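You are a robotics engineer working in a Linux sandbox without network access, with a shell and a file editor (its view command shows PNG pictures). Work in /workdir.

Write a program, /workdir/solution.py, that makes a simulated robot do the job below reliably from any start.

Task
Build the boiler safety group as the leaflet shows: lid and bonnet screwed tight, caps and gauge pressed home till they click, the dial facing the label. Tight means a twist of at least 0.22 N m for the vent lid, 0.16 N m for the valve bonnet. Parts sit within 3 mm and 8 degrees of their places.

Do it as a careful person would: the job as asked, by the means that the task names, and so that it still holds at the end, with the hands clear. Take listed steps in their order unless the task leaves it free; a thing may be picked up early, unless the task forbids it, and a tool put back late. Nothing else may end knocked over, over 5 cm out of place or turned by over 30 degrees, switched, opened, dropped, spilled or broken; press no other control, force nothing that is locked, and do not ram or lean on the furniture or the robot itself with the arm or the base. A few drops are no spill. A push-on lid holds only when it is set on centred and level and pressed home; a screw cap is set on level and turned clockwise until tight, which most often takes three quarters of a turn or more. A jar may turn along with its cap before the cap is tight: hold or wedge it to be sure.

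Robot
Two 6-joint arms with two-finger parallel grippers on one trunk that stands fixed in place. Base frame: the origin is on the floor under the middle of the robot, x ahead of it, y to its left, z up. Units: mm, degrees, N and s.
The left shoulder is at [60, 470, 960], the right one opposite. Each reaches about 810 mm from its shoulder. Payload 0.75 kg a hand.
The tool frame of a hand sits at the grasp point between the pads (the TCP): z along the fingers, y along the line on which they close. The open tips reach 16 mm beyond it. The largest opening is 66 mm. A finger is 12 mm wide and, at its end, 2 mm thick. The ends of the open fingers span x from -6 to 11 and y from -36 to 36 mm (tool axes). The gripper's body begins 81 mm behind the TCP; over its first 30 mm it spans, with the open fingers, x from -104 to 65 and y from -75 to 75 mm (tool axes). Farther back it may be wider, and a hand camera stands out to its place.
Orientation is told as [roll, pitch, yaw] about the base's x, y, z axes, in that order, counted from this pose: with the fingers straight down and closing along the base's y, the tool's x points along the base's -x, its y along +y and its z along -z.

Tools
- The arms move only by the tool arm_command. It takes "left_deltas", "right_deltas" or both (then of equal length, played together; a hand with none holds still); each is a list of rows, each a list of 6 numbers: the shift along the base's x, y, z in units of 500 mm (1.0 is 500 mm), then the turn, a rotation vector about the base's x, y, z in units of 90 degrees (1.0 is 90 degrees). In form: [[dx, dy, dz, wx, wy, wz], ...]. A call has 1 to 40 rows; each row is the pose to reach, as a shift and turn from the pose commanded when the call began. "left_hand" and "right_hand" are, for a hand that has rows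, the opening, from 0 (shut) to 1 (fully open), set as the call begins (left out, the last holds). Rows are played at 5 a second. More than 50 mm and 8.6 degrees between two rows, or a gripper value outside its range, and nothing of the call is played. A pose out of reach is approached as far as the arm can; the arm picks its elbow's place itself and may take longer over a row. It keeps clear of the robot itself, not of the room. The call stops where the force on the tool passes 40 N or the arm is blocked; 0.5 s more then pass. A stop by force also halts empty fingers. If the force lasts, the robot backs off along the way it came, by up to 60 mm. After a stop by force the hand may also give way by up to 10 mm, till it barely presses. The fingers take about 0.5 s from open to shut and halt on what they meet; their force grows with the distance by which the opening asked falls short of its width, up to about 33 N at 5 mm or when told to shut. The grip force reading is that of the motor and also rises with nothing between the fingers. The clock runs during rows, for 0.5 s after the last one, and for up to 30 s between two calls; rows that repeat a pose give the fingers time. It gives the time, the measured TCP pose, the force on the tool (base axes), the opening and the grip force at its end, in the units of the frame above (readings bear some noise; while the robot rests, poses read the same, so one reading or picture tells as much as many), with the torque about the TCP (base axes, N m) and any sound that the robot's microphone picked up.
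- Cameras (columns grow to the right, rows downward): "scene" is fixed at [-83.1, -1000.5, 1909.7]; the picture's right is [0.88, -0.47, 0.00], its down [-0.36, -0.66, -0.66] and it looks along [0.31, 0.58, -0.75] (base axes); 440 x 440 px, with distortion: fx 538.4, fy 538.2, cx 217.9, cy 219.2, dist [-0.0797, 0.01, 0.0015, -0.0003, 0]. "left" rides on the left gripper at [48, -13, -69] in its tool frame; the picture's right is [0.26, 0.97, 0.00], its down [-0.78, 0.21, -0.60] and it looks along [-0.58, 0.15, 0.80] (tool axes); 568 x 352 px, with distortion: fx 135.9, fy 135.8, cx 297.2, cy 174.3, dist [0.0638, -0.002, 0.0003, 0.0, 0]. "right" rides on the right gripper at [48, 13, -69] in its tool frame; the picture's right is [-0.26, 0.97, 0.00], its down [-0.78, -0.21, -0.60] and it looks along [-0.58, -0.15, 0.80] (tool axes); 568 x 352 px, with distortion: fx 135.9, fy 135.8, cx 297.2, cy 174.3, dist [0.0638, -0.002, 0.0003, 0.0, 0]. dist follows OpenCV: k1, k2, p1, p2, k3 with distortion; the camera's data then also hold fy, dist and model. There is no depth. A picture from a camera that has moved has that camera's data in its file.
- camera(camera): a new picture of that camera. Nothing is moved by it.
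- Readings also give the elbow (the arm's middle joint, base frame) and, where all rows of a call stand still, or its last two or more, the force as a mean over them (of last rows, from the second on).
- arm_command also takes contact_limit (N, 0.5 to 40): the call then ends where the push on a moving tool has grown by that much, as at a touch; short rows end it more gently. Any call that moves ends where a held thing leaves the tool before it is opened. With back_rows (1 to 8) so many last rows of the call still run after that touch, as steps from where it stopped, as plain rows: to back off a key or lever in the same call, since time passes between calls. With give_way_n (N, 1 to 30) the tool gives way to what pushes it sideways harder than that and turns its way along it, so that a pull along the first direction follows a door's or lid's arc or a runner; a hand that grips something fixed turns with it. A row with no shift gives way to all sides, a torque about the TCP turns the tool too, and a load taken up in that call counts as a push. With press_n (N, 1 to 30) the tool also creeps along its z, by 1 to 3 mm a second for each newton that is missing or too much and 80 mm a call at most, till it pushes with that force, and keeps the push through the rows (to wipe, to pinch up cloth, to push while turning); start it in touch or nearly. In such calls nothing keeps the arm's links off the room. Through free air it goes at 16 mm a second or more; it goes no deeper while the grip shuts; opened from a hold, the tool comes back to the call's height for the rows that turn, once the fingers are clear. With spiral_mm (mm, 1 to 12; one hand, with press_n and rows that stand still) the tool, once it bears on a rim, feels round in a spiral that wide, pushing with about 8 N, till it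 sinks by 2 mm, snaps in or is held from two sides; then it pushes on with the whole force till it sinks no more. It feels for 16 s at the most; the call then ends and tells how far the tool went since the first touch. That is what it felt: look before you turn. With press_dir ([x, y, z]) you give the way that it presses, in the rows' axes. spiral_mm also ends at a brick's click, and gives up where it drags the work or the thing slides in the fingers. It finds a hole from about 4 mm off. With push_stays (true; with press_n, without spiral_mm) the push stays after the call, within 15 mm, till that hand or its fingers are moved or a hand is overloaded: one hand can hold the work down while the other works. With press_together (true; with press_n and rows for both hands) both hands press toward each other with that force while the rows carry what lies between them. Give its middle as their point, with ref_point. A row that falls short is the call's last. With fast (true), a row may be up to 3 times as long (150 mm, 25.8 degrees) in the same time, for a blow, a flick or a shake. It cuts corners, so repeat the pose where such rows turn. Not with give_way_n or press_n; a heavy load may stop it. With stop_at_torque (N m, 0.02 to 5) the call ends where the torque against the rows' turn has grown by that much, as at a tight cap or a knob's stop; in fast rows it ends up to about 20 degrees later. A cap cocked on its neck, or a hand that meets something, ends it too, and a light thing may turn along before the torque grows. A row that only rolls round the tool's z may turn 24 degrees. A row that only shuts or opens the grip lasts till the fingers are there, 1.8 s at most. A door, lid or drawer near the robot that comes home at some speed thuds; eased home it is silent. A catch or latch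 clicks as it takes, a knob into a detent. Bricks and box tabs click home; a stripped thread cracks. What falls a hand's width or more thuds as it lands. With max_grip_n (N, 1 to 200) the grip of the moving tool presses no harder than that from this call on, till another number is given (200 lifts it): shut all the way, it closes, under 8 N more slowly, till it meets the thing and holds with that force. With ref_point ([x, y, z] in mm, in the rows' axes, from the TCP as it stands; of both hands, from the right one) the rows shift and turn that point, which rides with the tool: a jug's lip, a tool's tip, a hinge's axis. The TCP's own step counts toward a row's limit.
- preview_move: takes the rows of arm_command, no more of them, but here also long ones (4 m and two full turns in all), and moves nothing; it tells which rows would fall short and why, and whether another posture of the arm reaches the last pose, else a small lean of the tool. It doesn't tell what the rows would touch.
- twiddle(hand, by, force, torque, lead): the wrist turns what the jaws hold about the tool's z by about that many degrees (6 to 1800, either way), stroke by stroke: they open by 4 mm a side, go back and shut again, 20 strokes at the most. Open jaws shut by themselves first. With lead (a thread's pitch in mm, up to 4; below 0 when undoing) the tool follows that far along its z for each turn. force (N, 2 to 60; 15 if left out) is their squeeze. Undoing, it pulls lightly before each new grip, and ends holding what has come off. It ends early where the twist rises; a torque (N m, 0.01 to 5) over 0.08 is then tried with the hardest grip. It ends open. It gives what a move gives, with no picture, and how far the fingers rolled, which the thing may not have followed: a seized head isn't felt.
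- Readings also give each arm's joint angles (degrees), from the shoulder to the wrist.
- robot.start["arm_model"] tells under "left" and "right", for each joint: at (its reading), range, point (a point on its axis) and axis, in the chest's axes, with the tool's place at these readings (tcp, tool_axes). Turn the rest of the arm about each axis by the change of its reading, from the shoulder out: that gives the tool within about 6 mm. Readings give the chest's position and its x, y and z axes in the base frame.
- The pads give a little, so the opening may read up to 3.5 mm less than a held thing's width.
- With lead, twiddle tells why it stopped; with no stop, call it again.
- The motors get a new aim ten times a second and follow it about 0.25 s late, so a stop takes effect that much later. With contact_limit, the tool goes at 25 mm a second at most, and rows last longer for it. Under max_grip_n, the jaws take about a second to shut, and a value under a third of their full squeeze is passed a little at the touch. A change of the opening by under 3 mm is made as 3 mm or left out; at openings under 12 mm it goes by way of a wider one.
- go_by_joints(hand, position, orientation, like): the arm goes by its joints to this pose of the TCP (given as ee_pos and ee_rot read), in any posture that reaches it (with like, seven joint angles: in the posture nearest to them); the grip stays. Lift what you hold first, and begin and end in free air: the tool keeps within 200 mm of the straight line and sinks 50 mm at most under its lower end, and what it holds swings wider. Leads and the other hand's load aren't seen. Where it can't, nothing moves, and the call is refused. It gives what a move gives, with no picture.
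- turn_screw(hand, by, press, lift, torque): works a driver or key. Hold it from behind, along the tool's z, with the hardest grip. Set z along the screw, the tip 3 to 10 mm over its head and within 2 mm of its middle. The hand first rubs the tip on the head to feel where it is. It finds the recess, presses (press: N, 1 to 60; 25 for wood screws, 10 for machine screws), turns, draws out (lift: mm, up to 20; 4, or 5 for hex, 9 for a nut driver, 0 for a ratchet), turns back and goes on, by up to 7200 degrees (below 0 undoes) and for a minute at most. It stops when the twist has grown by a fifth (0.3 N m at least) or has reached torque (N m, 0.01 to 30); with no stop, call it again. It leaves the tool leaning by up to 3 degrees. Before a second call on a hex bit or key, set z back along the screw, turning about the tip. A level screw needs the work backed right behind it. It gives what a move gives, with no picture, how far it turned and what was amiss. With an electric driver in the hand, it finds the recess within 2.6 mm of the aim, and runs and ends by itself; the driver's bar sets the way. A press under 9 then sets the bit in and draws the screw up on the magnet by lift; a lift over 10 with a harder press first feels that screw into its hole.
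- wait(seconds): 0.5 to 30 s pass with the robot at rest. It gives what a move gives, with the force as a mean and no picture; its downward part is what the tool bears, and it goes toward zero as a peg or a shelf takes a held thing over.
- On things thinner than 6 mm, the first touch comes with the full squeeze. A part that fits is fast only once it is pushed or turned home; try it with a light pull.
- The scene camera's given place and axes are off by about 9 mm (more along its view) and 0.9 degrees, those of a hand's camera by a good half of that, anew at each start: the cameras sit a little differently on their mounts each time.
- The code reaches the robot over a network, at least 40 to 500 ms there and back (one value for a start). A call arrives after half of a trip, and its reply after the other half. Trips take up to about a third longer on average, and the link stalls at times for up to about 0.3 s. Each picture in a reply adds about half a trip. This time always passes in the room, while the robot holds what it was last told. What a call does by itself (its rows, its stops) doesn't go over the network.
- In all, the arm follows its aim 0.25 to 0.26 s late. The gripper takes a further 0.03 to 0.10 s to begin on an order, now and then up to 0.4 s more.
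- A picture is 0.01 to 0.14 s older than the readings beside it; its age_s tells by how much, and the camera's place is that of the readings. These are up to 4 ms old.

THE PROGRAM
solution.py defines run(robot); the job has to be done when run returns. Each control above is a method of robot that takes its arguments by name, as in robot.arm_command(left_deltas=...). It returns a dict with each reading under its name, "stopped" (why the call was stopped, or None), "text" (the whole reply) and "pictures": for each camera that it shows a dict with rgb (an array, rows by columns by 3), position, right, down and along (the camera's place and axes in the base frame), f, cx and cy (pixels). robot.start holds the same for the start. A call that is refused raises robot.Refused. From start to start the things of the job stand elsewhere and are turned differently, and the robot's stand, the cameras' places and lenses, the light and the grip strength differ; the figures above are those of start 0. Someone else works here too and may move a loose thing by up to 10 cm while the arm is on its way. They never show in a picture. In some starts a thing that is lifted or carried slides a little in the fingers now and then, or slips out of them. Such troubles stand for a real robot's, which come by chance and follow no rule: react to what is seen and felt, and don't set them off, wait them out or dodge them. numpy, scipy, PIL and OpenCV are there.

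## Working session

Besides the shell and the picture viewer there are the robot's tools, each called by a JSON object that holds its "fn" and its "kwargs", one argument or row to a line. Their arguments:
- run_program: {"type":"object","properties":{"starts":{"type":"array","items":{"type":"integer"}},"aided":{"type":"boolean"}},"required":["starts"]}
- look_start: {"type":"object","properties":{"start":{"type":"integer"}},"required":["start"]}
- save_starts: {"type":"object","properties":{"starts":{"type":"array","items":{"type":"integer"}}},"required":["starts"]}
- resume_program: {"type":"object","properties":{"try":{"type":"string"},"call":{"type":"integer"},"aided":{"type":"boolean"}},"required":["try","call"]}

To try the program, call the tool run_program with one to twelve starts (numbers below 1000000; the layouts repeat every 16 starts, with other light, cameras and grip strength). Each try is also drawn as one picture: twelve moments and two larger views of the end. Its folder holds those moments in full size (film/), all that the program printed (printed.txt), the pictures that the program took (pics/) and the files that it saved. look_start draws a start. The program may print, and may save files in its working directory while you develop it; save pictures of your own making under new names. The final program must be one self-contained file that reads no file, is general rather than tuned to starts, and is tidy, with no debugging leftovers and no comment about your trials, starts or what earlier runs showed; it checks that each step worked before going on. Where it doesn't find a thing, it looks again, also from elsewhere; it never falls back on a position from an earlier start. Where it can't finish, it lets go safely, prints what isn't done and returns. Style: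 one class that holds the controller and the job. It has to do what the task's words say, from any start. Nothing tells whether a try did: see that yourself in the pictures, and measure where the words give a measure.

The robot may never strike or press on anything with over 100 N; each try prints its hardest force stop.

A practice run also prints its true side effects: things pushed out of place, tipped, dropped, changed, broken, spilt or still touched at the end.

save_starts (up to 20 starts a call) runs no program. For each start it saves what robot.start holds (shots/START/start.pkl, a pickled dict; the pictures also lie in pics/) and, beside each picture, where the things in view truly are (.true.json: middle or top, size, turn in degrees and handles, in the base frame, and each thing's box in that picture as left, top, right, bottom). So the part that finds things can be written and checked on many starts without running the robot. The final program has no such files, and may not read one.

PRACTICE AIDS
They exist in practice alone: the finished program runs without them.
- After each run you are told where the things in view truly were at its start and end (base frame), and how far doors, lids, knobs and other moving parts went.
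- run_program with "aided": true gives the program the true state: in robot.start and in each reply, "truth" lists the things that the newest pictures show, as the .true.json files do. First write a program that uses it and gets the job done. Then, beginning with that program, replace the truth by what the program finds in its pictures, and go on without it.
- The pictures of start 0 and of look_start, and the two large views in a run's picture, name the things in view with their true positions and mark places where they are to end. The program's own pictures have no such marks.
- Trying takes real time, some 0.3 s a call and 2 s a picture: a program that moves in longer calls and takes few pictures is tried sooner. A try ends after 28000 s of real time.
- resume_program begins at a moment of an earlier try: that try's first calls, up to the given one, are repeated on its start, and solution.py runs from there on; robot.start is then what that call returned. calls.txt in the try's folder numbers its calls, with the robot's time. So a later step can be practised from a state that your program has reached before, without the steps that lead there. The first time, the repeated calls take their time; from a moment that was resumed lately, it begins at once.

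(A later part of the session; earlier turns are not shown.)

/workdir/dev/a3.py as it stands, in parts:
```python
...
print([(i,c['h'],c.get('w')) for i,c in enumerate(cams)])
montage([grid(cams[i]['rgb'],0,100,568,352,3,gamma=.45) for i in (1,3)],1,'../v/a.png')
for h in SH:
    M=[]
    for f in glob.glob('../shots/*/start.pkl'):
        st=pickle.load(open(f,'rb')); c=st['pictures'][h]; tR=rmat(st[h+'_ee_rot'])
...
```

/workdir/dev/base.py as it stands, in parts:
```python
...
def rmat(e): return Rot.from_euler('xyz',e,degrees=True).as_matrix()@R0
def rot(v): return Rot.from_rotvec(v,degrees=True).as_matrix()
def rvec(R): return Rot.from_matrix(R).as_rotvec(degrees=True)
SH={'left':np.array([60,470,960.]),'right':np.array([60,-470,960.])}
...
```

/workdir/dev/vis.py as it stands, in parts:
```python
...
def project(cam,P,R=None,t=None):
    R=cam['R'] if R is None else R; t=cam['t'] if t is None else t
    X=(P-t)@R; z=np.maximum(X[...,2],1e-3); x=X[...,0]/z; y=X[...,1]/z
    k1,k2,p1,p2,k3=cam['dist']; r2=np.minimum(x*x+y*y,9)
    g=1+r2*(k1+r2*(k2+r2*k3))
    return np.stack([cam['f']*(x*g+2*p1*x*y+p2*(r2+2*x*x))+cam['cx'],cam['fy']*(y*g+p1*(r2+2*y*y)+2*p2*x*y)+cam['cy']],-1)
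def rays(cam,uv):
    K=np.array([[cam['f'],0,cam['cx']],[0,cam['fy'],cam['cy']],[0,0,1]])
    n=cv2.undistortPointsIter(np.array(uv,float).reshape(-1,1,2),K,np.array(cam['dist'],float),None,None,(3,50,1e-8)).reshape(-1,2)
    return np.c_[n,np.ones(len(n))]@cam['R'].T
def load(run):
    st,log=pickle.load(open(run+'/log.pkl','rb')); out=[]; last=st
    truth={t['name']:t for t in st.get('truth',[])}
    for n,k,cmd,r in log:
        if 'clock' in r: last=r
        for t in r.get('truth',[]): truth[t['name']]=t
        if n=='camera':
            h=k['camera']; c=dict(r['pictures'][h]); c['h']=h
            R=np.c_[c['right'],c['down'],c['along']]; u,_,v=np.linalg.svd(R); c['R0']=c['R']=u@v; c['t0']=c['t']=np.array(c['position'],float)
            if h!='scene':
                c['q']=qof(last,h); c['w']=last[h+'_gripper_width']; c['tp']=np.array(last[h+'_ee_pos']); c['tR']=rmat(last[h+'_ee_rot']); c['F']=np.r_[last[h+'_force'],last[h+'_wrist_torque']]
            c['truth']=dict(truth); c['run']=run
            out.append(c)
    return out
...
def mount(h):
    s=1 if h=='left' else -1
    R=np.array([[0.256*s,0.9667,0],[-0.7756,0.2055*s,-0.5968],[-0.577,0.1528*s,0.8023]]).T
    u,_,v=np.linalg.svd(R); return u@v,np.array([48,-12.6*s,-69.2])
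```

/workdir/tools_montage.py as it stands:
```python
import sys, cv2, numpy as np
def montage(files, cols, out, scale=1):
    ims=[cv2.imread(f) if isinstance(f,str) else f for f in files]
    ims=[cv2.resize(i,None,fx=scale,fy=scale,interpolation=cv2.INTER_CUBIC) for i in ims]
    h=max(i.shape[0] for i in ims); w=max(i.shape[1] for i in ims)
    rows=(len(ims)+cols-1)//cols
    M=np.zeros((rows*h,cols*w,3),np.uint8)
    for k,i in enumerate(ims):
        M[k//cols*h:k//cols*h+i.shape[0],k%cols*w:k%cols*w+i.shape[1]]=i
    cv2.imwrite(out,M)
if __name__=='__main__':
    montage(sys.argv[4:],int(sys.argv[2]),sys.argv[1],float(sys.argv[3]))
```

```bash
cd /workdir/dev; cat > edges.py <<'E'
from vis import *
from types import SimpleNamespace as NS
# material: rgb, spread of log brightness, spread of log chroma
MAT={'wood':((200,165,115),.25,.05),'bench':((95,120,105),.25,.05),'plate':((70,90,110),.3,.06),'brass':((165,120,30),.6,.25),
 'white':((215,212,208),.2,.05),'black':((50,50,55),.35,.06),'red':((175,45,45),.25,.15),'fibre':((160,70,50),.25,.12),'steel':((140,140,140),.6,.06),
 'oak':((175,125,90),.35,.07),'finger':((22,22,22),.4,.15),'room':((170,170,170),.8,.08),'dial':((215,212,208),.3,.05)}
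NAMES=list(MAT); MI={n:i for i,n in enumerate(NAMES)}
def feat(rgb):
    L=np.log(np.asarray(rgb,np.float32)+8)
    return np.stack([L[...,1],L[...,0]-L[...,1],L[...,2]-L[...,1]],-1)
MU=feat([MAT[n][0] for n in NAMES]); VAR=np.array([[MAT[n][1],MAT[n][2],MAT[n][2]] for n in NAMES])**2
AX={'z':np.eye(3),'x':np.eye(3)[:,[1,2,0]],'y':np.eye(3)[:,[2,0,1]]}
def cyl(mat,r,a,b,at=(0,0,0),axis='z',use=1,tag=None):
    return NS(box=False,mat=MI[mat],R=AX[axis],c=np.array(at,float)+AX[axis][:,2]*(a+b)/2,h=np.array([r,r,abs(b-a)/2],float),use=use,tag=tag)
def box(mat,lo,hi,use=1,tag=None):
    lo=np.array(lo,float);hi=np.array(hi,float)
    return NS(box=True,mat=MI[mat],R=np.eye(3),c=(lo+hi)/2,h=(hi-lo)/2,use=use,tag=tag)
def body(name,solids,t=(0,0,0),R=np.eye(3)): return NS(name=name,solids=solids,t=np.array(t,float),R=np.array(R,float))
def cast(bodies,o,D):
    """first hit of rays o+s*D: s, material, body index"""
    S=[(s,b,i) for i,b in enumerate(bodies) for s in b.solids]
    R=np.array([b.R@s.R for s,b,_ in S]); c=np.array([b.t+b.R@s.c for s,b,_ in S]); h=np.array([s.h for s,_,_ in S])[:,None]
    isbox=np.array([s.box for s,_,_ in S])[:,None]
    O=np.einsum('mi,mij->mj',o-c,R)[:,None]; d=D@R; d=np.where(abs(d)<1e-9,1e-9,d)
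    a=(-h-O)/d; b=(h-O)/d; lo=np.minimum(a,b); hi=np.maximum(a,b)
    A=d[...,0]**2+d[...,1]**2; B=O[...,0]*d[...,0]+O[...,1]*d[...,1]; C=O[...,0]**2+O[...,1]**2-h[...,0]**2
    disc=B*B-A*C; sq=np.sqrt(np.maximum(disc,0))
    near=np.maximum(np.where(isbox,np.maximum(lo[...,0],lo[...,1]),(-B-sq)/A),lo[...,2])
    far=np.minimum(np.where(isbox,np.minimum(hi[...,0],hi[...,1]),(-B+sq)/A),hi[...,2])
    s=np.where((near<far)&(near>0),near,np.inf); k=s.argmin(0); s=s[k,np.arange(len(D))]; hit=np.isfinite(s)
    return s,np.where(hit,np.array([x.mat for x,_,_ in S])[k],MI['room']),np.where(hit,np.array([i for _,_,i in S])[k],-1)
def outline(s,eye,f,gap=2.5):
    """silhouette points, tangents of a solid in its frame"""
    h=s.h; P=[];T=[]
    step=max(np.linalg.norm(np.maximum(abs(eye)-h,0)),40)/f*gap
    def line(a,b):
        n=int(np.clip(np.linalg.norm(b-a)/step,1,90)); P.append(a+np.outer((np.arange(n)+.5)/n,b-a)); T.append(np.tile((b-a)/np.linalg.norm(b-a),(n,1)))
    if s.box:
        for i,j,k in ((0,1,2),(1,2,0),(2,0,1)):
            if h[k]<1.5: continue
            for u in (-1,1):
                for v in (-1,1):
                    if (u*eye[i]>h[i])!=(v*eye[j]>h[j]):
                        a=np.zeros(3); a[i]=u*h[i]; a[j]=v*h[j]; e=np.eye(3)[k]*h[k]; line(a-e,a+e)
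    else:
        r=h[0]; rho=np.hypot(eye[0],eye[1]); n=int(np.clip(2*np.pi*r/step,10,70)); a=(np.arange(n)+.5)*2*np.pi/n
        u=np.c_[np.cos(a),np.sin(a),np.zeros(n)]; side=u@eye>r
        for z in (-1,1):
            k=side!=(z*eye[2]>h[2]); P.append(u[k]*r+[0,0,z*h[2]]); T.append(np.cross([0,0,1],u[k]))
        if rho>r and h[2]>.7:
            for g in (-1,1):
                a=np.arctan2(eye[1],eye[0])+g*np.arccos(r/rho); e=np.array([r*np.cos(a),r*np.sin(a),0]); line(e-[0,0,h[2]],e+[0,0,h[2]])
    if not P: return np.zeros((0,3)),np.zeros((0,3))
    return np.vstack(P),np.vstack(T)
def contour(cam,b,world,gap=2.5,clear=1.5):
    eye=cam['t']; P=[];N=[];M=[];K=[];L=[]
    for i,s in enumerate(b.solids):
        if not s.use: continue
        R=b.R@s.R; c=b.t+b.R@s.c; p,t=outline(s,(eye-c)@R,cam['f'],gap); L.append(p/s.h); p=p@R.T+c
        n=np.cross(p-eye,t@R.T); n/=np.linalg.norm(n,axis=1)[:,None]+1e-12; n*=np.sign(np.sum(n*(p-c),1))[:,None]
        P.append(p);N.append(n);M.append(np.full(len(p),s.mat));K.append(np.full(len(p),i))
    P,N,M,K,L=map(np.concatenate,(P,N,M,K,L))
    X=(P-eye)@cam['R']; uv=project(cam,P); H,W=cam['rgb'].shape[:2]
    ok=(X[:,2]>10)&(np.hypot(X[:,0],X[:,1])<2.4*X[:,2])&(uv[:,0]>3)&(uv[:,0]<W-4)&(uv[:,1]>3)&(uv[:,1]<H-4)
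    if 'hide' in cam: ok[ok]=~cam['hide'][uv[ok,1].round().astype(int),uv[ok,0].round().astype(int)]
    P,N,M,K,L,uv=P[ok],N[ok],M[ok],K[ok],L[ok],uv[ok]
    if len(P)==0: return None
    D=P-eye; e=np.linalg.norm(D,axis=1)[:,None]/cam['f']; n=len(P)
    s,m,_=cast(world,eye,np.vstack([D+N*e*clear,D+N*e*.2,D-N*e*.1]))
    ok=(s[:n]>1-12*e[:,0]/np.linalg.norm(D,axis=1))&(m[:n]!=M)&(m[n:2*n]==m[:n])&(m[2*n:]==M)
    P,N,M,K,L,uv,bg=P[ok],N[ok],M[ok],K[ok],L[ok],uv[ok],m[:n][ok]
    if len(P)==0: return None
    T=np.cross(P-eye,N); T/=np.linalg.norm(T,axis=1)[:,None]
    t2=project(cam,P+T*.1)-uv; n2=t2[:,::-1]*[1,-1]; n2/=np.linalg.norm(n2,axis=1)[:,None]
    g=np.sum((project(cam,P+N*.1)-uv)*n2,1)/.1; n2*=np.sign(g)[:,None]
    return NS(P=P,N=N,g=abs(g),uv=uv,n=n2,fg=M,bg=bg,k=K,L=L)
def search(cam,c,radius):
    """offset (px) of the best edge along each normal, and its weight"""
    if 'img' not in cam: cam['img']=cam['rgb'].astype(np.float32)
    s=np.arange(-radius-3,radius+3.01,.5); t=c.n[:,::-1]*[1,-1]
    prof=0
    for k in (-1,0,1):
        U=(c.uv[:,None]+c.n[:,None]*s[None,:,None]+k*.8*t[:,None]).astype(np.float32)
        prof=prof+cv2.remap(cam['img'],U[...,0],U[...,1],cv2.INTER_CUBIC,borderMode=cv2.BORDER_REPLICATE)/3
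    prof=np.maximum(prof,0)
    dm=MU[c.fg]-MU[c.bg]; w=dm/(VAR[c.fg]+VAR[c.bg]); w/=np.sum(w*dm,1)[:,None]
    v=np.einsum('nkc,nc->nk',feat(prof),w)
    step=(v[:,2:-10]+v[:,3:-9]+v[:,4:-8]-v[:,8:-4]-v[:,9:-3]-v[:,10:-2])/3; ss=s[6:-6]
    score=np.minimum(step,1.0+.1*step)*(1-.35*(ss/(radius+.5))**2)
    if 'hide' in cam:
        U=(c.uv[:,None]+c.n[:,None]*ss[None,:,None]).astype(np.float32)
        score[cv2.remap(cam['hide'].view(np.uint8),U[...,0],U[...,1],cv2.INTER_NEAREST,borderValue=1)>0]=0
    k=score.argmax(1); i=np.arange(len(k)); strength=step[i,k]*(score[i,k]>0)
    k=k+6; dc=prof[i,k-4]-prof[i,k+4]; u=np.einsum('nkc,nc->nk',prof,dc); gr=np.zeros_like(u); gr[:,2:-2]=u[:,:-4]+u[:,1:-3]-u[:,3:-1]-u[:,4:]
    win=k[:,None]+np.arange(-3,4); j=k-3+gr[i[:,None],win].argmax(1)
    a,b,e=gr[i,j-1],gr[i,j],gr[i,j+1]; d=s[j]+.5*np.clip(.5*(a-e)/np.minimum(a-2*b+e,-1e-6),-.5,.5)
    return d,np.clip((strength-.2)/.3,0,1)*(b>=np.maximum(a,e))
def rows(c,centre):
    G=c.N*c.g[:,None]; return np.c_[G,np.cross(c.P-centre,G)*np.pi/180]
def robust(J,d,w,Pi,x0,scale,sigma=1.):
    x=np.zeros(J.shape[1])
    for it in range(6):
        k=w/(1+((d-J@x)/scale)**2)**2/sigma**2
        A=J.T@(J*k[:,None]); x=np.linalg.solve(A+Pi,J.T@(k*d)-Pi@x0)
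    return x,A,k*sigma**2
def merge(cs):
    cs=[c for c in cs if c is not None]
    return NS(**{k:np.concatenate([getattr(c,k) for c in cs]) for k in vars(cs[0])}) if cs else None
def fitcam(cam,use,world,radii,cov):
    x0=np.zeros(6); Pi=np.linalg.inv(cov)
    for r in radii:
        c=merge([contour(cam,b,world,2.5 if r<5 else 4) for b in use])
        if c is None: return None
        d,w=search(cam,c,r); J=-rows(c,cam['t'])
        x,A,k=robust(J,d,w,Pi,x0,max(r*.6,1.),max(1.,r/2))
        cam['t']=cam['t']+x[:3]; cam['R']=rot(x[3:])@cam['R']; x0+=x
    cam['A']=A; cam['fit']=(k.sum()/len(k),len(k),np.sqrt(np.sum(k*(d-J@x)**2)/k.sum()))
    return c,d-J@x,k
def show(cam,c,d=None,k=None,scale=3,crop=None):
    im=cv2.resize(cam['rgb'][...,::-1],None,fx=scale,fy=scale,interpolation=cv2.INTER_CUBIC)
    if c is not None:
      for i,u in enumerate(c.uv):
        cv2.circle(im,tuple(np.round(((u+.5)*scale-.5)*8).astype(int)),7,(255,0,255) if k is None or k[i]>.3 else (0,0,255),-1,cv2.LINE_AA,3)
    if crop is not None: im=im[max(0,crop[1])*scale:crop[3]*scale,max(0,crop[0])*scale:crop[2]*scale]
    return cv2.rotate(im,cv2.ROTATE_180) if cam['h']!='scene' else im
E
cat > a5.py <<'E'
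from edges import *
from scipy.optimize import least_squares
# finger outline: fit vertices and the cameras' offsets
cams=[]
for run in sorted(glob.glob('../runs/006_*')):
    for c in load(run)[1:]: c['id']=run+c['h']; cams.append(c)
for f in sorted(glob.glob('../shots/*/start.pkl')):
    st=pickle.load(open(f,'rb'))
    for h in SH: c=dict(st['pictures'][h]); c.update(h=h,w=st[h+'_gripper_width'],id=f+h); cams.append(c)
ids=sorted({c['id'] for c in cams})
V0=np.array([[6.3,.6,11.6],[-2.7,-.1,10.9],[-17,4,-50],[14,14,-25]])  # A,B,F,G
def pts(V,w):
    P=[];T=[];O=[]
    for s in (-1,1):
        U=V*[1,s,1]+[0,s*w/2,0]
        for a,b,n,out in ((0,1,3,[0,0,1]),(1,2,24,[-1,0,0]),(0,3,16,[.3,0,1])):
            t=(np.arange(n)+1)/(n+1); P.append(U[a]+np.outer(t,U[b]-U[a])); T.append(np.tile(U[b]-U[a],(n,1))); O.append(np.tile(U.mean(0),(n,1)))
    return map(np.vstack,(P,T,O))
def meas(c,V,off,r):
    R,t=mount(c['h']); c['R']=rot(off[3:])@R; c['t']=t+off[:3]
    P,T,O=pts(V,c['w']); uv=project(c,P); n=(project(c,P+T*1e-3)-uv)[:,::-1]*[1,-1]; n/=np.linalg.norm(n,axis=1)[:,None]; n*=np.sign(np.sum(n*(uv-project(c,O)),1))[:,None]
    k=NS(uv=uv,n=n,fg=np.full(len(P),MI['finger']),bg=np.full(len(P),MI['room']))
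    d,w=search(c,k,r); return k,d,w
off={i:np.zeros(6) for i in ids}; V=V0.copy()
def solve_off(i,r):
    cs=[c for c in cams if c['id']==i]; M=[meas(c,V,off[i],r) for c in cs]
    def res(x):
        out=[]
        for c,(k,d,w) in zip(cs,M):
            R,t=mount(c['h']); P,_,_=pts(V,c['w']); out.append(w*(np.sum((project(c,P,rot(x[3:])@R,t+x[:3])-k.uv)*k.n,1)-d))
        return np.r_[np.concatenate(out),x[:3]/5,x[3:]/.5]
    s=least_squares(res,off[i],loss='cauchy',f_scale=max(.5,r/3)); off[i]=s.x; return np.median(abs(s.fun))
for i in ids:
    for r in (25,16,8,4): solve_off(i,r)
for it in range(3):
    cs=[c for c in cams if 'runs' in c['id']]; rid=sorted({c['id'] for c in cs}); M=[meas(c,V,off[c['id']],3) for c in cs]
    def res(x):
        U=V+x[:12].reshape(4,3); out=[]
        for c,(k,d,w) in zip(cs,M):
            j=12+6*rid.index(c['id']); o=x[j:j+6]
            R,t=mount(c['h']); P,_,_=pts(U,c['w']); out.append(w*(np.sum((project(c,P,rot(o[3:])@R,t+o[:3])-k.uv)*k.n,1)-d))
        return np.r_[np.concatenate(out),x[:12]*.1,(x[12:].reshape(-1,6)/[3,3,3,.2,.2,.2]).ravel()]
    s=least_squares(res,np.r_[np.zeros(12),np.concatenate([off[i] for i in rid])],loss='cauchy',f_scale=.5,max_nfev=6)
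    V=V+s.x[:12].reshape(4,3)
    for j,i in enumerate(rid): off[i]=s.x[12+6*j:18+6*j]
    e={i:solve_off(i,4) for i in ids}
    O=np.array([off[i] for i in ids]); print(V,np.median(abs(s.fun)),O.mean(0),np.median(O,0),O.std(0))
for i in rid: print(i,off[i],round(e[i],2))
pickle.dump((V,off),open('fing.pkl','wb'))
ims=[]
for c in cams[3:200:22]:
    k,d,w=meas(c,V,off[c['id']],3); ims.append(show(c,k,d,w,1))
montage(ims,3,'../v/a.png')
E
time python3 a5.py
```

```text
[[  5.95   0.93  10.96]
 [ -3.07   0.75  10.53]
 [-18.84   4.27 -49.55]
 [ 15.2   13.19 -25.03]] 0.1849096544902851 [-0.06  0.12 -7.08 -0.29 -1.16 -0.48] [  0.17   0.53 -10.    -0.05  -1.12  -0.1 ] [ 5.42  6.77 10.69  1.53  0.74  4.51]
[[  7.63   0.16  10.92]
 [ -2.22   0.11   7.06]
 [-21.58   5.62 -49.  ]
 [ 15.49  14.82 -24.24]] 0.11292880137129635 [-0.24  0.18 -5.26 -0.29 -0.63 -0.46] [-0.21  1.16 -8.3  -0.04 -0.49 -0.11] [ 5.61  6.94 10.54  1.86  0.77  4.45]
[[  8.6    0.39  11.45]
 [ -1.16   0.1   11.07]
 [-23.31   6.24 -51.84]
 [ 15.43  14.69 -21.35]] 0.10573794520791258 [-0.14  0.19 -3.91 -0.29 -0.28 -0.46] [-0.2   1.11 -6.89 -0.1  -0.21 -0.1 ] [ 5.62  7.   10.55  1.89  0.72  4.41]
../runs/006_start10left [  2.74  -2.27 -15.09   0.4   -0.03  -0.39] 0.12
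../runs/006_start10right [-0.37  1.61 -0.79 -0.5  -0.4   0.14] 0.11
../runs/006_start12left [-11.15   2.43   5.15  -0.3   -0.04  -0.03] 0.14
../runs/006_start12right [  5.81  -1.21 -12.56   0.04  -0.17   0.21] 0.12
../runs/006_start14left [-1.1   5.42 -1.81 -0.11 -0.56  0.16] 0.15
../runs/006_start14right [ -2.4   -0.24 -12.1   -0.53  -1.28   0.29] 0.12
../runs/006_start15left [-0.28 -2.55 -6.   -0.07  0.62 -0.51] 0.11
../runs/006_start15right [ 4.17  3.75 -5.71  0.25 -0.22 -0.08] 0.11
../runs/006_start2left [ 2.27  4.51 -1.9   0.13  0.07 -0.91] 0.14
../runs/006_start2right [ 0.68  1.38 -7.57 -0.39  0.07 -0.01] 0.13
../runs/006_start8left [-4.6  -5.09 35.13 -5.14 -4.82 -4.32] 0.0
../runs/006_start8right [-4.68 -4.58 -7.23  0.32 -0.67 -0.53] 0.12
real	0m52.059s
user	0m53.333s
sys	0m1.156s
```

View /workdir/v/a.png

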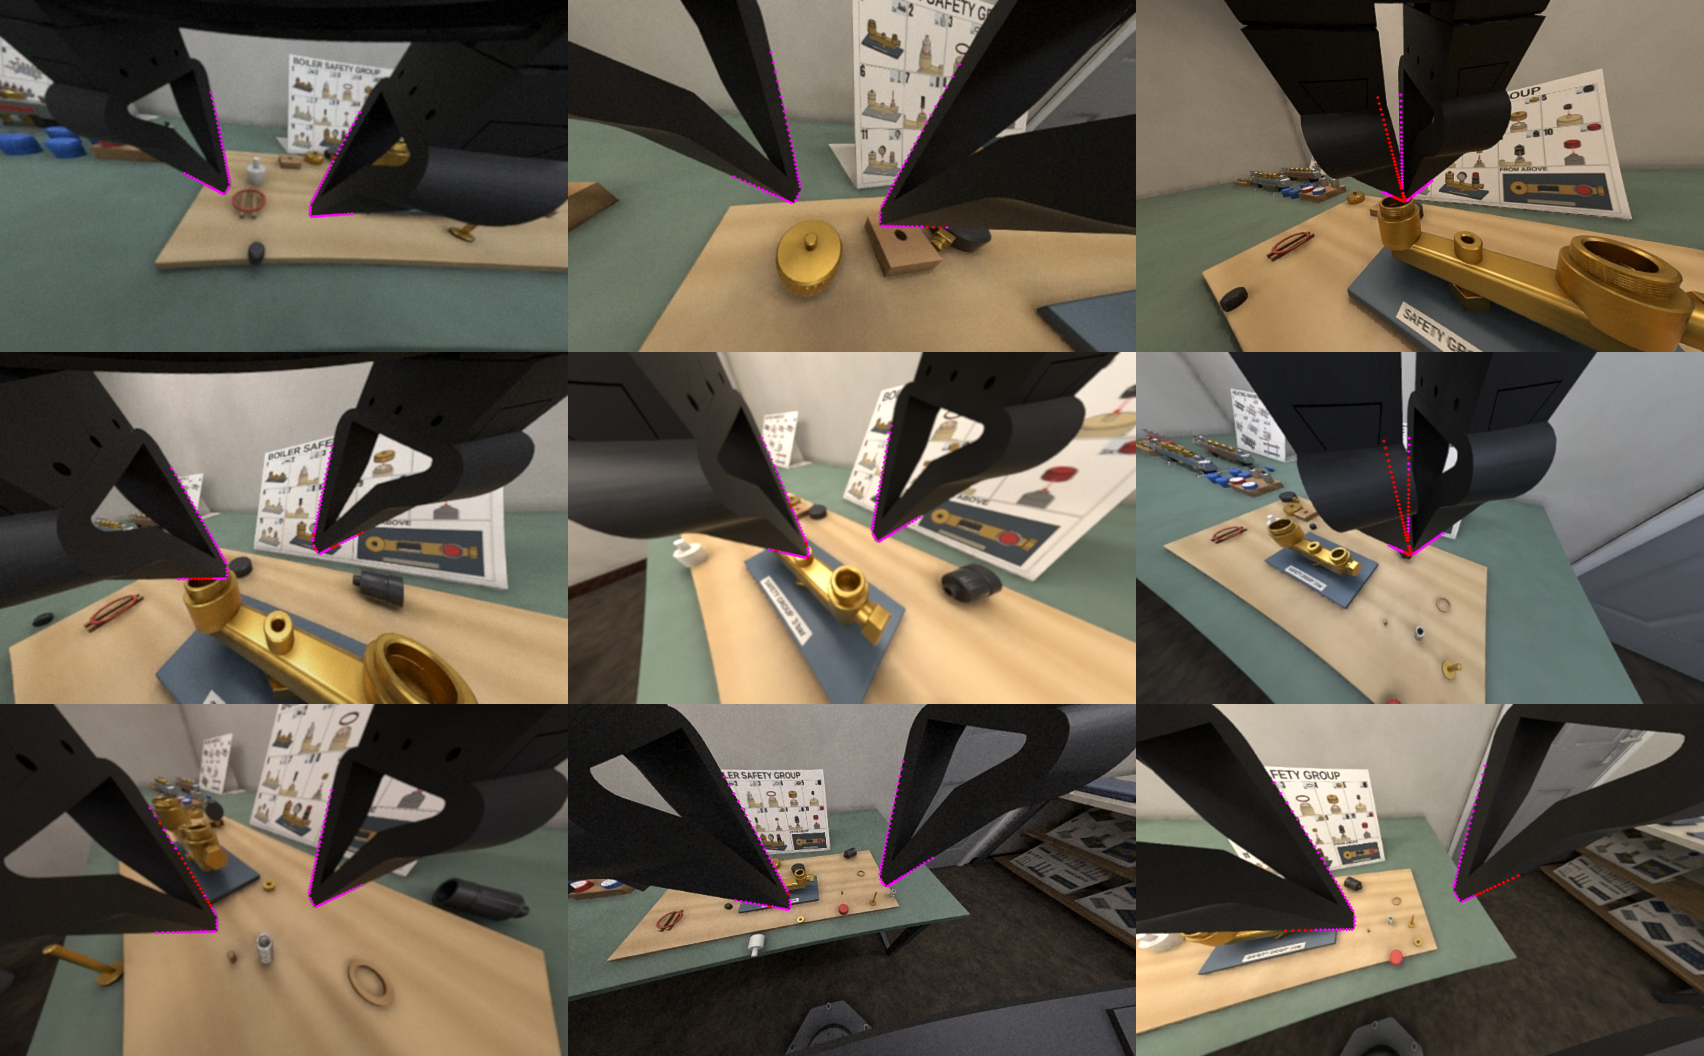

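```bash
cd /workdir/dev; cat > fing.py <<'E'
from edges import *
FV=np.array([[7.4,.4,16.1],[-2.4,.1,15.8],[-24.5,6.2,-47.1],[14.2,14.7,-16.7]])
def fpts(w,V=FV):
    P=[];T=[];O=[]
    for s in (-1,1):
        U=V*[1,s,1]+[0,s*w/2,0]
        for a,b,n in ((0,1,3),(1,2,24),(0,3,16)):
            t=(np.arange(n)+1)/(n+1); P.append(U[a]+np.outer(t,U[b]-U[a])); T.append(np.tile(U[b]-U[a],(n,1))); O.append(np.tile(U.mean(0),(n,1)))
    return map(np.vstack,(P,T,O))
def fcontour(c,w,V=FV):
    P,T,O=fpts(w,V); N=np.cross(P-c['t'],T); N/=np.linalg.norm(N,axis=1)[:,None]; N*=np.sign(np.sum(N*(P-O),1))[:,None]
    uv=project(c,P); n=(project(c,P+T*1e-3)-uv)[:,::-1]*[1,-1]; n/=np.linalg.norm(n,axis=1)[:,None]
    g=np.sum((project(c,P+N*.1)-uv)*n,1)/.1
    return NS(P=P,N=N,g=abs(g),uv=uv,n=n*np.sign(g)[:,None],fg=np.full(len(P),MI['finger']),bg=np.full(len(P),MI['room']))
def fit_mount(cams):
    cams=[{k:v for k,v in c.items() if k!='hide'} for c in cams if c['w']>25]; R,t=mount(cams[0]['h'])
    g=np.arange(-18,18.1,1.5); G=np.stack(np.meshgrid(g,g,g),-1).reshape(-1,3); sc=-np.sum(G**2,1)/3000
    for c in cams[:3]:
        c['R'],c['t']=R,t; k=fcontour(c,c['w']); L=np.log(cv2.GaussianBlur(c['rgb'][...,1].astype(np.float32),(0,0),1.2)+8)
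        U=project(c,k.P[None,::2]-G[:,None]); f=lambda u:cv2.remap(L,*u.astype(np.float32).transpose(2,0,1),cv2.INTER_LINEAR,borderMode=cv2.BORDER_REPLICATE)
        sc+=np.clip(f(U+3*k.n[::2])-f(U-3*k.n[::2]),-.3,1).mean(1)
    x0=np.r_[G[sc.argmax()],0,0,0]; t=t+x0[:3]; Pi=np.diag(1/np.array([5,5,5,.25,.25,.25])**2)
    for r in (6,4,3,2,2):
        J=[];D=[];W=[]
        for c in cams:
            c['R'],c['t']=R,t; k=fcontour(c,c['w']); d,w=search(c,k,r); J.append(-rows(k,t));D.append(d);W.append(w)
        J,D,W=map(np.concatenate,(J,D,W)); x,A,k=robust(J,D,W,Pi,x0,max(.7,r*.4)); x0+=x; t=t+x[:3]; R=rot(x[3:])@R
    return R,t,x0,np.sqrt(np.sum(k*(D-J@x)**2)/k.sum())
FZ=np.array([16,-17,-35,-50,-85.])
FB=np.array([[-2.6,7.4,0,1.5],[-14,14.2,3,14.7],[-20.5,18,5,26],[-25.5,24,6,36],[-38,26,8,40.]])
def fhit(o,D,w,FB=FB,pad=0):
    hit=np.zeros(len(D),bool)
    for s in (-1,1):
        O=o*[1,s,1]-[0,w/2,0]; d=D*np.array([1,s,1],np.float32)
        for i in range(len(FZ)-1):
            k=(FB[i+1]-FB[i])/(FZ[i+1]-FZ[i]); b=FB[i]-k*FZ[i]
            n=np.array([[-1,0,k[0]],[1,0,-k[1]],[0,-1,k[2]],[0,1,-k[3]],[0,0,1],[0,0,-1]],np.float32); e=np.array([-b[0],b[1],-b[2],b[3],FZ[i],-FZ[i+1]])+pad
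            nd=n@d.T; t=(e-n@O)[:,None].astype(np.float32)/np.where(nd==0,1e-9,nd)
            hit|=np.where(nd<0,t,0).max(0)<np.where(nd>=0,t,1e9).min(0)
    return hit
E
cat > a6.py <<'E'
from fing import *
from scipy.optimize import minimize
data=[];M={}
for run in sorted(glob.glob('../runs/006_*'))+['../runs/005_start3']:
    cams=load(run)
    for h in SH:
        cs=[c for c in cams if c['h']==h]; R,t,x,e=fit_mount(cs); print(run,h,x,round(e,2),fit_mount(cs[:1])[2]-x); M[run,h]=(R,t)
        for c in cs[:6]:
            c['R'],c['t']=R,t; data.append(c)
pickle.dump(M,open('mounts.pkl','wb'))
uv=np.stack(np.meshgrid(np.arange(2,568,5),np.arange(90,270,4)),-1).reshape(-1,2)
data=data[::2]
for c in data:
    c['D']=rays(c,uv).astype(np.float32); px=cv2.blur(c['rgb'],(3,3))[uv[:,1],uv[:,0]].astype(float); c['dark']=px.max(1)<62; c['light']=px.max(1)>90
def cost(x):
    B=FB.copy(); B[2:,1]=x[:3]; B[2:,3]=x[3:]; e=0
    for c in data:
        m=fhit(c['t'],c['D'],c['w'],B); e+=np.sum(m&c['light'])+2*np.sum(~m&c['dark'])
    return e
s=minimize(cost,np.r_[FB[2:,1],FB[2:,3]],method='Nelder-Mead',options=dict(maxfev=200,initial_simplex=np.r_[FB[2:,1],FB[2:,3]]+np.vstack([np.zeros(6),4*np.eye(6)]))); print(s.x,s.fun)
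B=FB.copy(); B[2:,1]=s.x[:3]; B[2:,3]=s.x[3:]
uv=np.stack(np.meshgrid(np.arange(568),np.arange(352)),-1).reshape(-1,2); ims=[]
for c in data[1::4][:9]:
    m=fhit(c['t'],rays(c,uv).astype(np.float32),c['w'],B).reshape(352,568).astype(np.uint8); im=c['rgb'][...,::-1].copy()
    im[(cv2.dilate(m,None)-m)>0]=(255,0,255); ims.append(cv2.rotate(im,cv2.ROTATE_180))
montage(ims,3,'../v/a.png')
E
time python3 a6.py
```

```text
../runs/006_start10 left [  1.44  -2.45 -10.38   0.3    0.    -0.42] 0.18 [ 0.13  0.03  0.09 -0.1  -0.04  0.12]
../runs/006_start10 right [-1.73  1.87  3.9  -0.38 -0.33  0.24] 0.16 [-0.11  0.03 -0.2   0.16  0.2  -0.08]
../runs/006_start12 left [-12.46   2.38   9.76  -0.32   0.03  -0.04] 0.18 [ 0.07  0.14 -0.02  0.13 -0.03  0.06]
../runs/006_start12 right [ 4.39 -1.05 -8.09  0.11 -0.01  0.24] 0.15 [ 0.07 -0.31  0.09 -0.08 -0.03 -0.15]
../runs/006_start14 left [-2.49  5.44  2.55 -0.07 -0.39  0.15] 0.19 [-0.16 -0.19 -0.34 -0.05  0.22 -0.08]
../runs/006_start14 right [-4.18  0.02 -7.9  -0.4  -0.82  0.37] 0.18 [-0.62  0.15 -0.53  0.24  0.58 -0.11]
../runs/006_start15 left [-1.33 -2.56 -1.14 -0.08  0.44 -0.48] 0.16 [ 0.39  0.45  0.42  0.13 -0.33  0.24]
../runs/006_start15 right [ 2.84  3.77 -1.18  0.22 -0.13 -0.06] 0.17 [-0.02 -0.16 -0.05 -0.08  0.05 -0.05]
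../runs/006_start2 left [ 1.03  4.74  2.6   0.21  0.11 -0.78] 0.16 [ 0.15  0.48 -0.03  0.02 -0.07  0.34]
../runs/006_start2 right [-0.59  1.85 -2.69 -0.2   0.02  0.17] 0.16 [ 0.08  0.04  0.11  0.08 -0.04 -0.04]
../runs/006_start8 left [-11.53   1.2    3.09   0.14  -0.45  -0.69] 0.16 [-0.15  0.26 -0.54  0.    0.27  0.21]
../runs/006_start8 right [-6.18 -4.52 -2.83  0.28 -0.44 -0.46] 0.17 [-0.24  0.16 -0.45 -0.01  0.28  0.12]
../runs/005_start3 left [-5.13  2.56 -0.52  0.05 -0.34 -0.06] 0.14 [-0.22 -0.01 -0.16 -0.01  0.25  0.01]
../runs/005_start3 right [ 1.97  2.56 -2.25 -0.04  0.33 -0.05] 0.14 [ 0.16  0.12  0.32  0.05 -0.23  0.06]
[16.03 29.16  1.87 34.64 23.02 48.15] 20390.0
real	0m25.638s
user	0m26.719s
sys	0m0.820s
```

View /workdir/v/a.png

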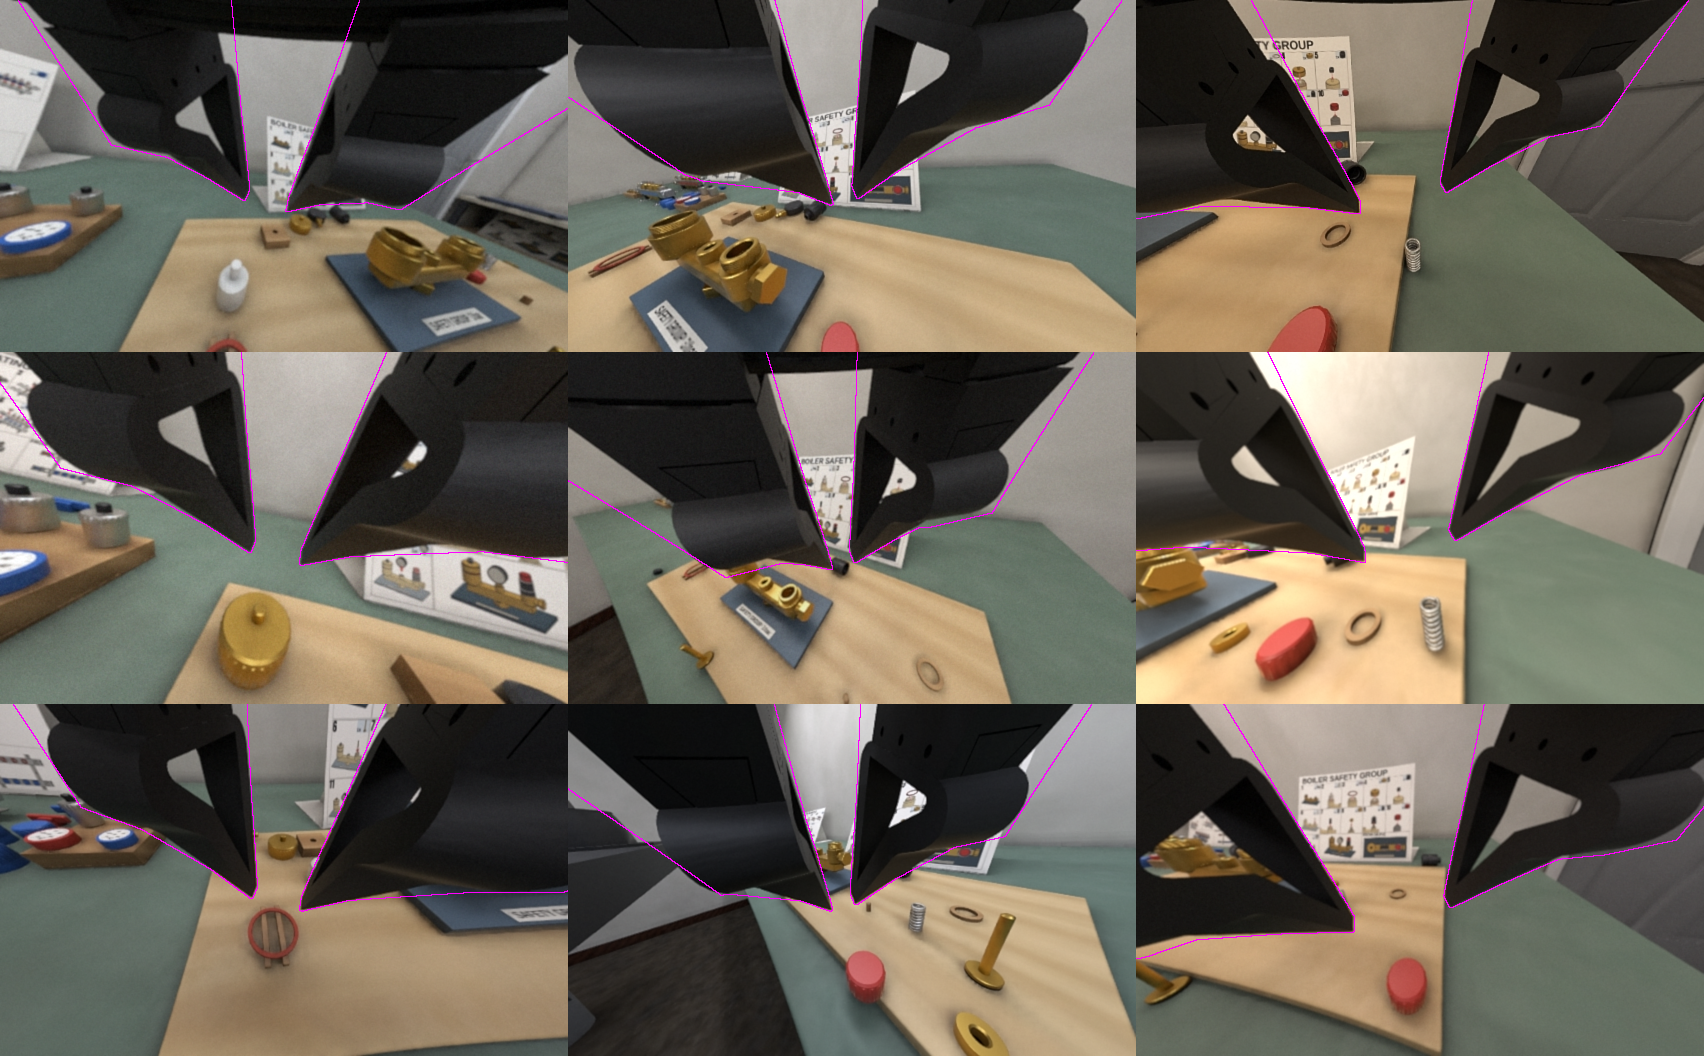

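```bash
cd /workdir/dev; cat > geo.py <<'E'
from fing import *
FB[2:,1]=[17,29,12]; FB[2:,3]=[31,26,44]
G=dict(pz=10,lx0=-48,lx1=-32,ly=50,bx=12,by0=-80,by1=84,bz0=34,bz1=56,vy=70,vr=25,vz0=54,vz1=88,vn=21,vz2=101,gr=11,gz=68,gy=0,
 wy=-70,wr=18,wz0=48,wz1=74,wn=14,wz2=86,bh=12)
def stand(S,G=G):
    g=NS(**G)
    return body('stand',[box('plate',(-55,-120,0),(55,120,g.pz)),box('white',(g.lx0,-g.ly,g.pz-.2),(g.lx1,g.ly,g.pz+.2)),
      box('brass',(-g.bx,g.by0,g.bz0),(g.bx,g.by1,g.bz1)),cyl('brass',16,g.pz,g.bz0,use=0),
      cyl('brass',g.vr,g.vz0,g.vz1,(0,g.vy,0)),cyl('brass',g.vn,g.vz1,g.vz2,(0,g.vy,0)),cyl('brass',g.gr,g.bz1,g.gz,(0,g.gy,0)),
      cyl('brass',g.wr,g.wz0,g.wz1,(0,g.wy,0)),cyl('brass',g.wn,g.wz1,g.wz2,(0,g.wy,0)),cyl('brass',15,-112,-80,(0,0,62),'y',use=0)],(S[0],S[1],732))
def board(S,G=G):
    return body('board',[box('wood',(-120,-370,-G['bh']),(180,370,0)),box('bench',(-400,-900,-40),(600,900,-G['bh']),use=0)],(S[0],S[1],732))
UV2=np.stack(np.meshgrid(np.arange(0,568,2)+.5,np.arange(0,352,2)+.5),-1).reshape(-1,2)
_D={}
def prepare(c,Rm,tm):
    if not _D: _D[0]=rays(dict(c,R=np.eye(3)),UV2).astype(np.float32)
    m=fhit(tm,_D[0]@Rm.T.astype(np.float32),c['w'],FB).reshape(176,284).astype(np.uint8)
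    c['hide']=cv2.dilate(cv2.resize(m,(568,352),interpolation=cv2.INTER_NEAREST),np.ones((5,5)))>0
    c['Rm'],c['tm']=Rm,tm
E
cat > a7.py <<'E'
from geo import *
M=pickle.load(open('mounts.pkl','rb')); allc=[]
for run in sorted(glob.glob('../runs/006_*'))+['../runs/005_start3']:
    cams=load(run); st=pickle.load(open(run+'/log.pkl','rb'))[0]
    S=np.array(cams[-1]['truth']['safety group stand']['centre'])
    for h in SH:
        Rm,tm=M[run,h]; p=st['pictures'][h]; tR=rmat(st[h+'_ee_rot']); u,_,v=np.linalg.svd(tR.T@np.c_[p['right'],p['down'],p['along']]); Rn=u@v; tn=tR.T@(p['position']-np.array(st[h+'_ee_pos']))
        prev=np.zeros(3)
        for c in cams:
            if c['h']!=h: continue
            prepare(c,Rm,tm); c['S']=S
            c['tR']=c['R0']@Rn.T; c['tp']=c['t0']-c['tR']@tn
            c['R']=c['tR']@Rm; c['t']=c['tp']+c['tR']@tm
            B=board(S); T=stand(S); T2=body('s',T.solids[:1],T.t); world=[B,T]
            # coarse: turn only
            k=merge([contour(c,b,world,6) for b in (B,T2)])
            F=cv2.GaussianBlur(feat(c['rgb']),(0,0),2); dm=MU[k.fg]-MU[k.bg]; w=dm/(VAR[k.fg]+VAR[k.bg]); w/=np.sum(w*dm,1)[:,None]
            g=np.arange(-8,8.1,1.); W=np.stack(np.meshgrid(g,g,g),-1).reshape(-1,3); d=W@(-rows(k,c['tp']))[:,3:].T
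            s=np.arange(-60,60.1,1); f=lambda o:np.einsum('nkc,nc->nk',cv2.remap(F,*(k.uv[:,None]+k.n[:,None]*(s+o)[None,:,None]).astype(np.float32).transpose(2,0,1),cv2.INTER_LINEAR,borderMode=cv2.BORDER_REPLICATE),w)
            stp=np.clip(f(-4)-f(4),0,1); sc=stp[np.arange(len(k.P)),np.clip(np.round(d+60).astype(int),0,120)].mean(1)
            w0=W[sc.argmax()]; c['R']=rot(w0)@c['R']; c['t']=c['tp']+rot(w0)@(c['t']-c['tp'])
            fitcam(c,[B,T2],world,(12,8,6,4,3,2),np.diag([8,8,8,3,3,3.])**2)
            R=c['R']@Rm.T; p=c['t']-R@tm
            if run.endswith(('t2','t3')): print(run[-7:],h,c['q'],'dp',p-c['tp'],'dw',rvec(R@c['tR'].T),np.array(c['fit']))
            c.pop('img'); allc.append(c)
pickle.dump(allc,open('cams.pkl','wb'))
ims=[]
for c in [c for c in allc if '005' in c['run']][2:11]:
    T=stand(c['S']); ims.append(show(c,merge([contour(c,b,[T,board(c['S'])]) for b in (T,board(c['S']))]),scale=2,crop=(130,0,460,220)))
montage(ims,3,'../v/a.png')
E
time python3 a7.py
```

```text
_start2 left [ -1.9  35.5  92.9  31.6  21.3 -46.9] dp [ 0.29 -0.15 -0.28] dw [ 1.87 -0.26 -3.25] [ 0.76 70.    0.1 ]
_start2 left [  8.9   2.7 105.8  -5.6  48.   10.9] dp [-3.76  1.49 -1.93] dw [ 1.65 -1.27 -3.13] [  0.84 115.     0.08]
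_start2 left [  8.6  17.2 118.6   2.2  37.7 -11.8] dp [-2.71 -3.93  0.8 ] dw [ 2.81 -1.09 -3.74] [  0.7 121.    0.3]
_start2 left [  8.4  30.9  98.6  14.   23.1 -23.2] dp [-1.78 -0.11  0.52] dw [ 1.87 -1.2  -3.21] [  0.78 113.     0.1 ]
_start2 left [ 14.8  -1.3 128.   16.3  31.8 -33.5] dp [-3.69  2.05 -2.89] dw [ 1.49 -1.65 -3.  ] [  0.79 288.     0.2 ]
_start2 left [ 19.2  25.9 104.2  -7.8  33.9  20.3] dp [-1.93  1.33  0.19] dw [ 1.03 -0.64 -3.53] [  0.74 163.     0.13]
_start2 left [ 14.8   4.9 107.4  17.8  41.2 -32.2] dp [-1.17  1.5  -1.17] dw [ 1.87 -1.43 -2.77] [  0.79 239.     0.23]
_start2 left [23.8 28.3 88.4  0.  41.3 -1.2] dp [-2.84 -0.29 -0.19] dw [ 1.62 -1.69 -3.02] [  0.85 172.     0.13]
_start2 left [30.9 18.4 86.2 -8.7 59.4 26.7] dp [-2.91 -1.82  0.32] dw [ 1.57 -1.24 -2.96] [  0.85 208.     0.16]
_start2 left [33.6 28.6 81.9  0.4 63.2  1.4] dp [ 0.14 -1.06  0.13] dw [ 1.03 -0.63 -3.17] [  0.73 253.     0.31]
_start2 left [ 38.7  35.2  73.5   5.   60.4 -23.9] dp [-0.8   0.77 -0.43] dw [ 0.96 -1.15 -3.06] [  0.79 196.     0.28]
_start2 left [45.9 43.4 59.1 -1.2 63.6  3.6] dp [-1.41 -0.41 -0.81] dw [ 0.9  -1.45 -3.  ] [  0.77 197.     0.3 ]
_start2 right [ 41.1  17.7 120.1  -6.6  21.8  13.2] dp [-2.94  3.8  -6.11] dw [-2.64 -2.39  5.57] [  0.73 157.     0.16]
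_start2 right [ 35.8  24.2 103.9   2.7  38.9  -9.2] dp [0.14 2.78 0.35] dw [-3.23 -0.91  5.03] [  0.84 141.     0.08]
_start2 right [38.9 16.2 84.3  2.7 58.3 -7.8] dp [-2.44  0.95 -3.4 ] dw [-3.96 -2.84  3.07] [  0.82 221.     0.24]
_start2 right [ 39.9  36.3  80.6   1.9  60.8 -24.9] dp [-0.48 -0.17 -2.6 ] dw [-3.5  -2.48  4.51] [  0.76 239.     0.27]
_start2 right [ 45.4  17.8 123.3  42.   10.  -53. ] dp [-8.34  6.15 -5.98] dw [-2.41 -2.3   6.02] [  0.82 136.     0.13]
_start2 right [44.1 26.5 68.3 -1.7 75.6  6.5] dp [ 0.21  0.37 -1.09] dw [-3.73 -2.63  2.67] [  0.87 276.     0.17]
_start2 right [ 45.2  32.5  80.2  10.1  42.2 -21.1] dp [-6.02  2.98 -4.79] dw [-3.63 -3.25  3.93] [  0.7 224.    0.3]
_start2 right [39.3 61.3 39.7 -1.8 50.3  3.8] dp [-3.89  4.33 -1.59] dw [-4.31 -2.8   3.09] [  0.93 136.     0.07]
_start2 right [53.3 28.9 78.4  2.4 33.5 -3. ] dp [-7.2   5.21 -4.15] dw [-3.28 -3.76  3.38] [  0.83 249.     0.21]
_start2 right [ 46.9  48.2  57.5  22.6  42.6 -37.4] dp [-6.53  4.33 -7.81] dw [-3.3  -3.31  3.64] [  0.72 260.     0.39]
_start2 right [54.3 63.1 30.6  3.4 47.2 -5.6] dp [-7.12  3.83 -4.17] dw [-3.28 -3.95  2.27] [  0.89 230.     0.2 ]
_start2 right [ 60.7  56.7  42.7 -14.3  43.2  21.4] dp [-6.58  5.37 -1.88] dw [-2.89 -4.1   2.56] [  0.75 228.     0.23]
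_start3 left [ 42.7   9.4 121.1   3.2  18.4  -5. ] dp [-4.22 -3.84 -1.22] dw [-0.55 -1.27  0.33] [  0.7  256.     0.26]
_start3 left [43.2 27.5 84.9  0.3 67.2 -2. ] dp [ 1.27 -2.26 -0.32] dw [ 0.67 -1.67  1.3 ] [  0.78 248.     0.23]
_start3 left [48.2 41.6 59.9 -0.2 77.7  2.9] dp [ 1.68 -1.15 -0.77] dw [ 0.45 -1.77  1.57] [  0.77 226.     0.32]
_start3 left [52.9 47.5 51.8 -1.4 69.9  8.3] dp [-0.38 -2.72 -0.24] dw [-0.1  -1.7   1.67] [  0.76 204.     0.27]
_start3 left [ 60.2  25.4 109.8 -71.1  20.2  93.4] dp [-9.47 -6.24 -2.61] dw [-1.64  0.33 -1.11] [  0.59 211.     0.26]
_start3 left [ 69.3  36.6  92.4 -55.8  42.6 100.1] dp [-7.35 -7.48 -1.38] dw [-1.96 -0.92 -0.91] [  0.56 271.     0.35]
_start3 left [ 60.6  21.2 120.6 -75.6  30.6 116.2] dp [-8.9  -7.93 -2.75] dw [-1.64 -0.31 -1.07] [  0.59 285.     0.3 ]
_start3 left [  20.7   23.6  114.7   63.1   40.6 -114.8] dp [-3.85  1.66 -5.52] dw [1.82 0.7  0.62] [  0.61 308.     0.32]
_start3 left [ 34.1  37.4  68.1  10.3  74.1 -89.6] dp [ 2.4  -2.89 -1.79] dw [ 1.61 -1.39  1.77] [  0.86 293.     0.22]
_start3 left [  43.2   58.8   31.4    4.7   92.7 -106.7] dp [ 3.74 -6.13 -1.68] dw [ 1.35 -1.79  2.17] [  0.8  218.     0.23]
_start3 right [51.7 43.4 57.3 -1.1 69.4  7.1] dp [-1.94  1.39  1.28] dw [-0.1   0.43  0.23] [  0.62 273.     0.33]
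_start3 right [ 37.9  31.2  98.1  57.3  34.3 -91.6] dp [-0.85 -1.84  0.73] dw [-0.19 -0.07  0.5 ] [  0.45 333.     0.36]
_start3 right [ 55.9  26.6 101.8 -23.3  16.8  30.7] dp [-3.55 -0.27 -1.15] dw [ 0.29 -0.52  0.32] [  0.54 305.     0.32]
_start3 right [ 46.   16.5 114.   -0.1  38.9   1.2] dp [-2.48 -2.09 -1.03] dw [0.45 0.15 0.41] [  0.75 215.     0.25]
_start3 right [ 46.3  -0.2 137.4 -11.3   1.5  12.3] dp [-2.57 -2.41 -1.92] dw [ 0.24 -0.48  0.62] [  0.63 334.     0.25]
_start3 right [ 55.3  28.1 107.6  -2.7  34.5  12.4] dp [-2.71 -1.63 -0.71] dw [0.08 0.12 0.63] [  0.58 180.     0.24]
_start3 right [ 60.1  35.5  92.3 -13.9  27.7  25.9] dp [-2.25  1.16 -1.21] dw [-0.28  0.07  0.59] [  0.46 172.     0.29]
_start3 right [ 36.8  31.2 100.1   4.8  32.  -12.3] dp [-0.41 -1.24 -0.53] dw [-0.    0.03  0.46] [  0.72 134.     0.17]
real	0m8.529s
user	0m15.567s
sys	0m0.671s
```

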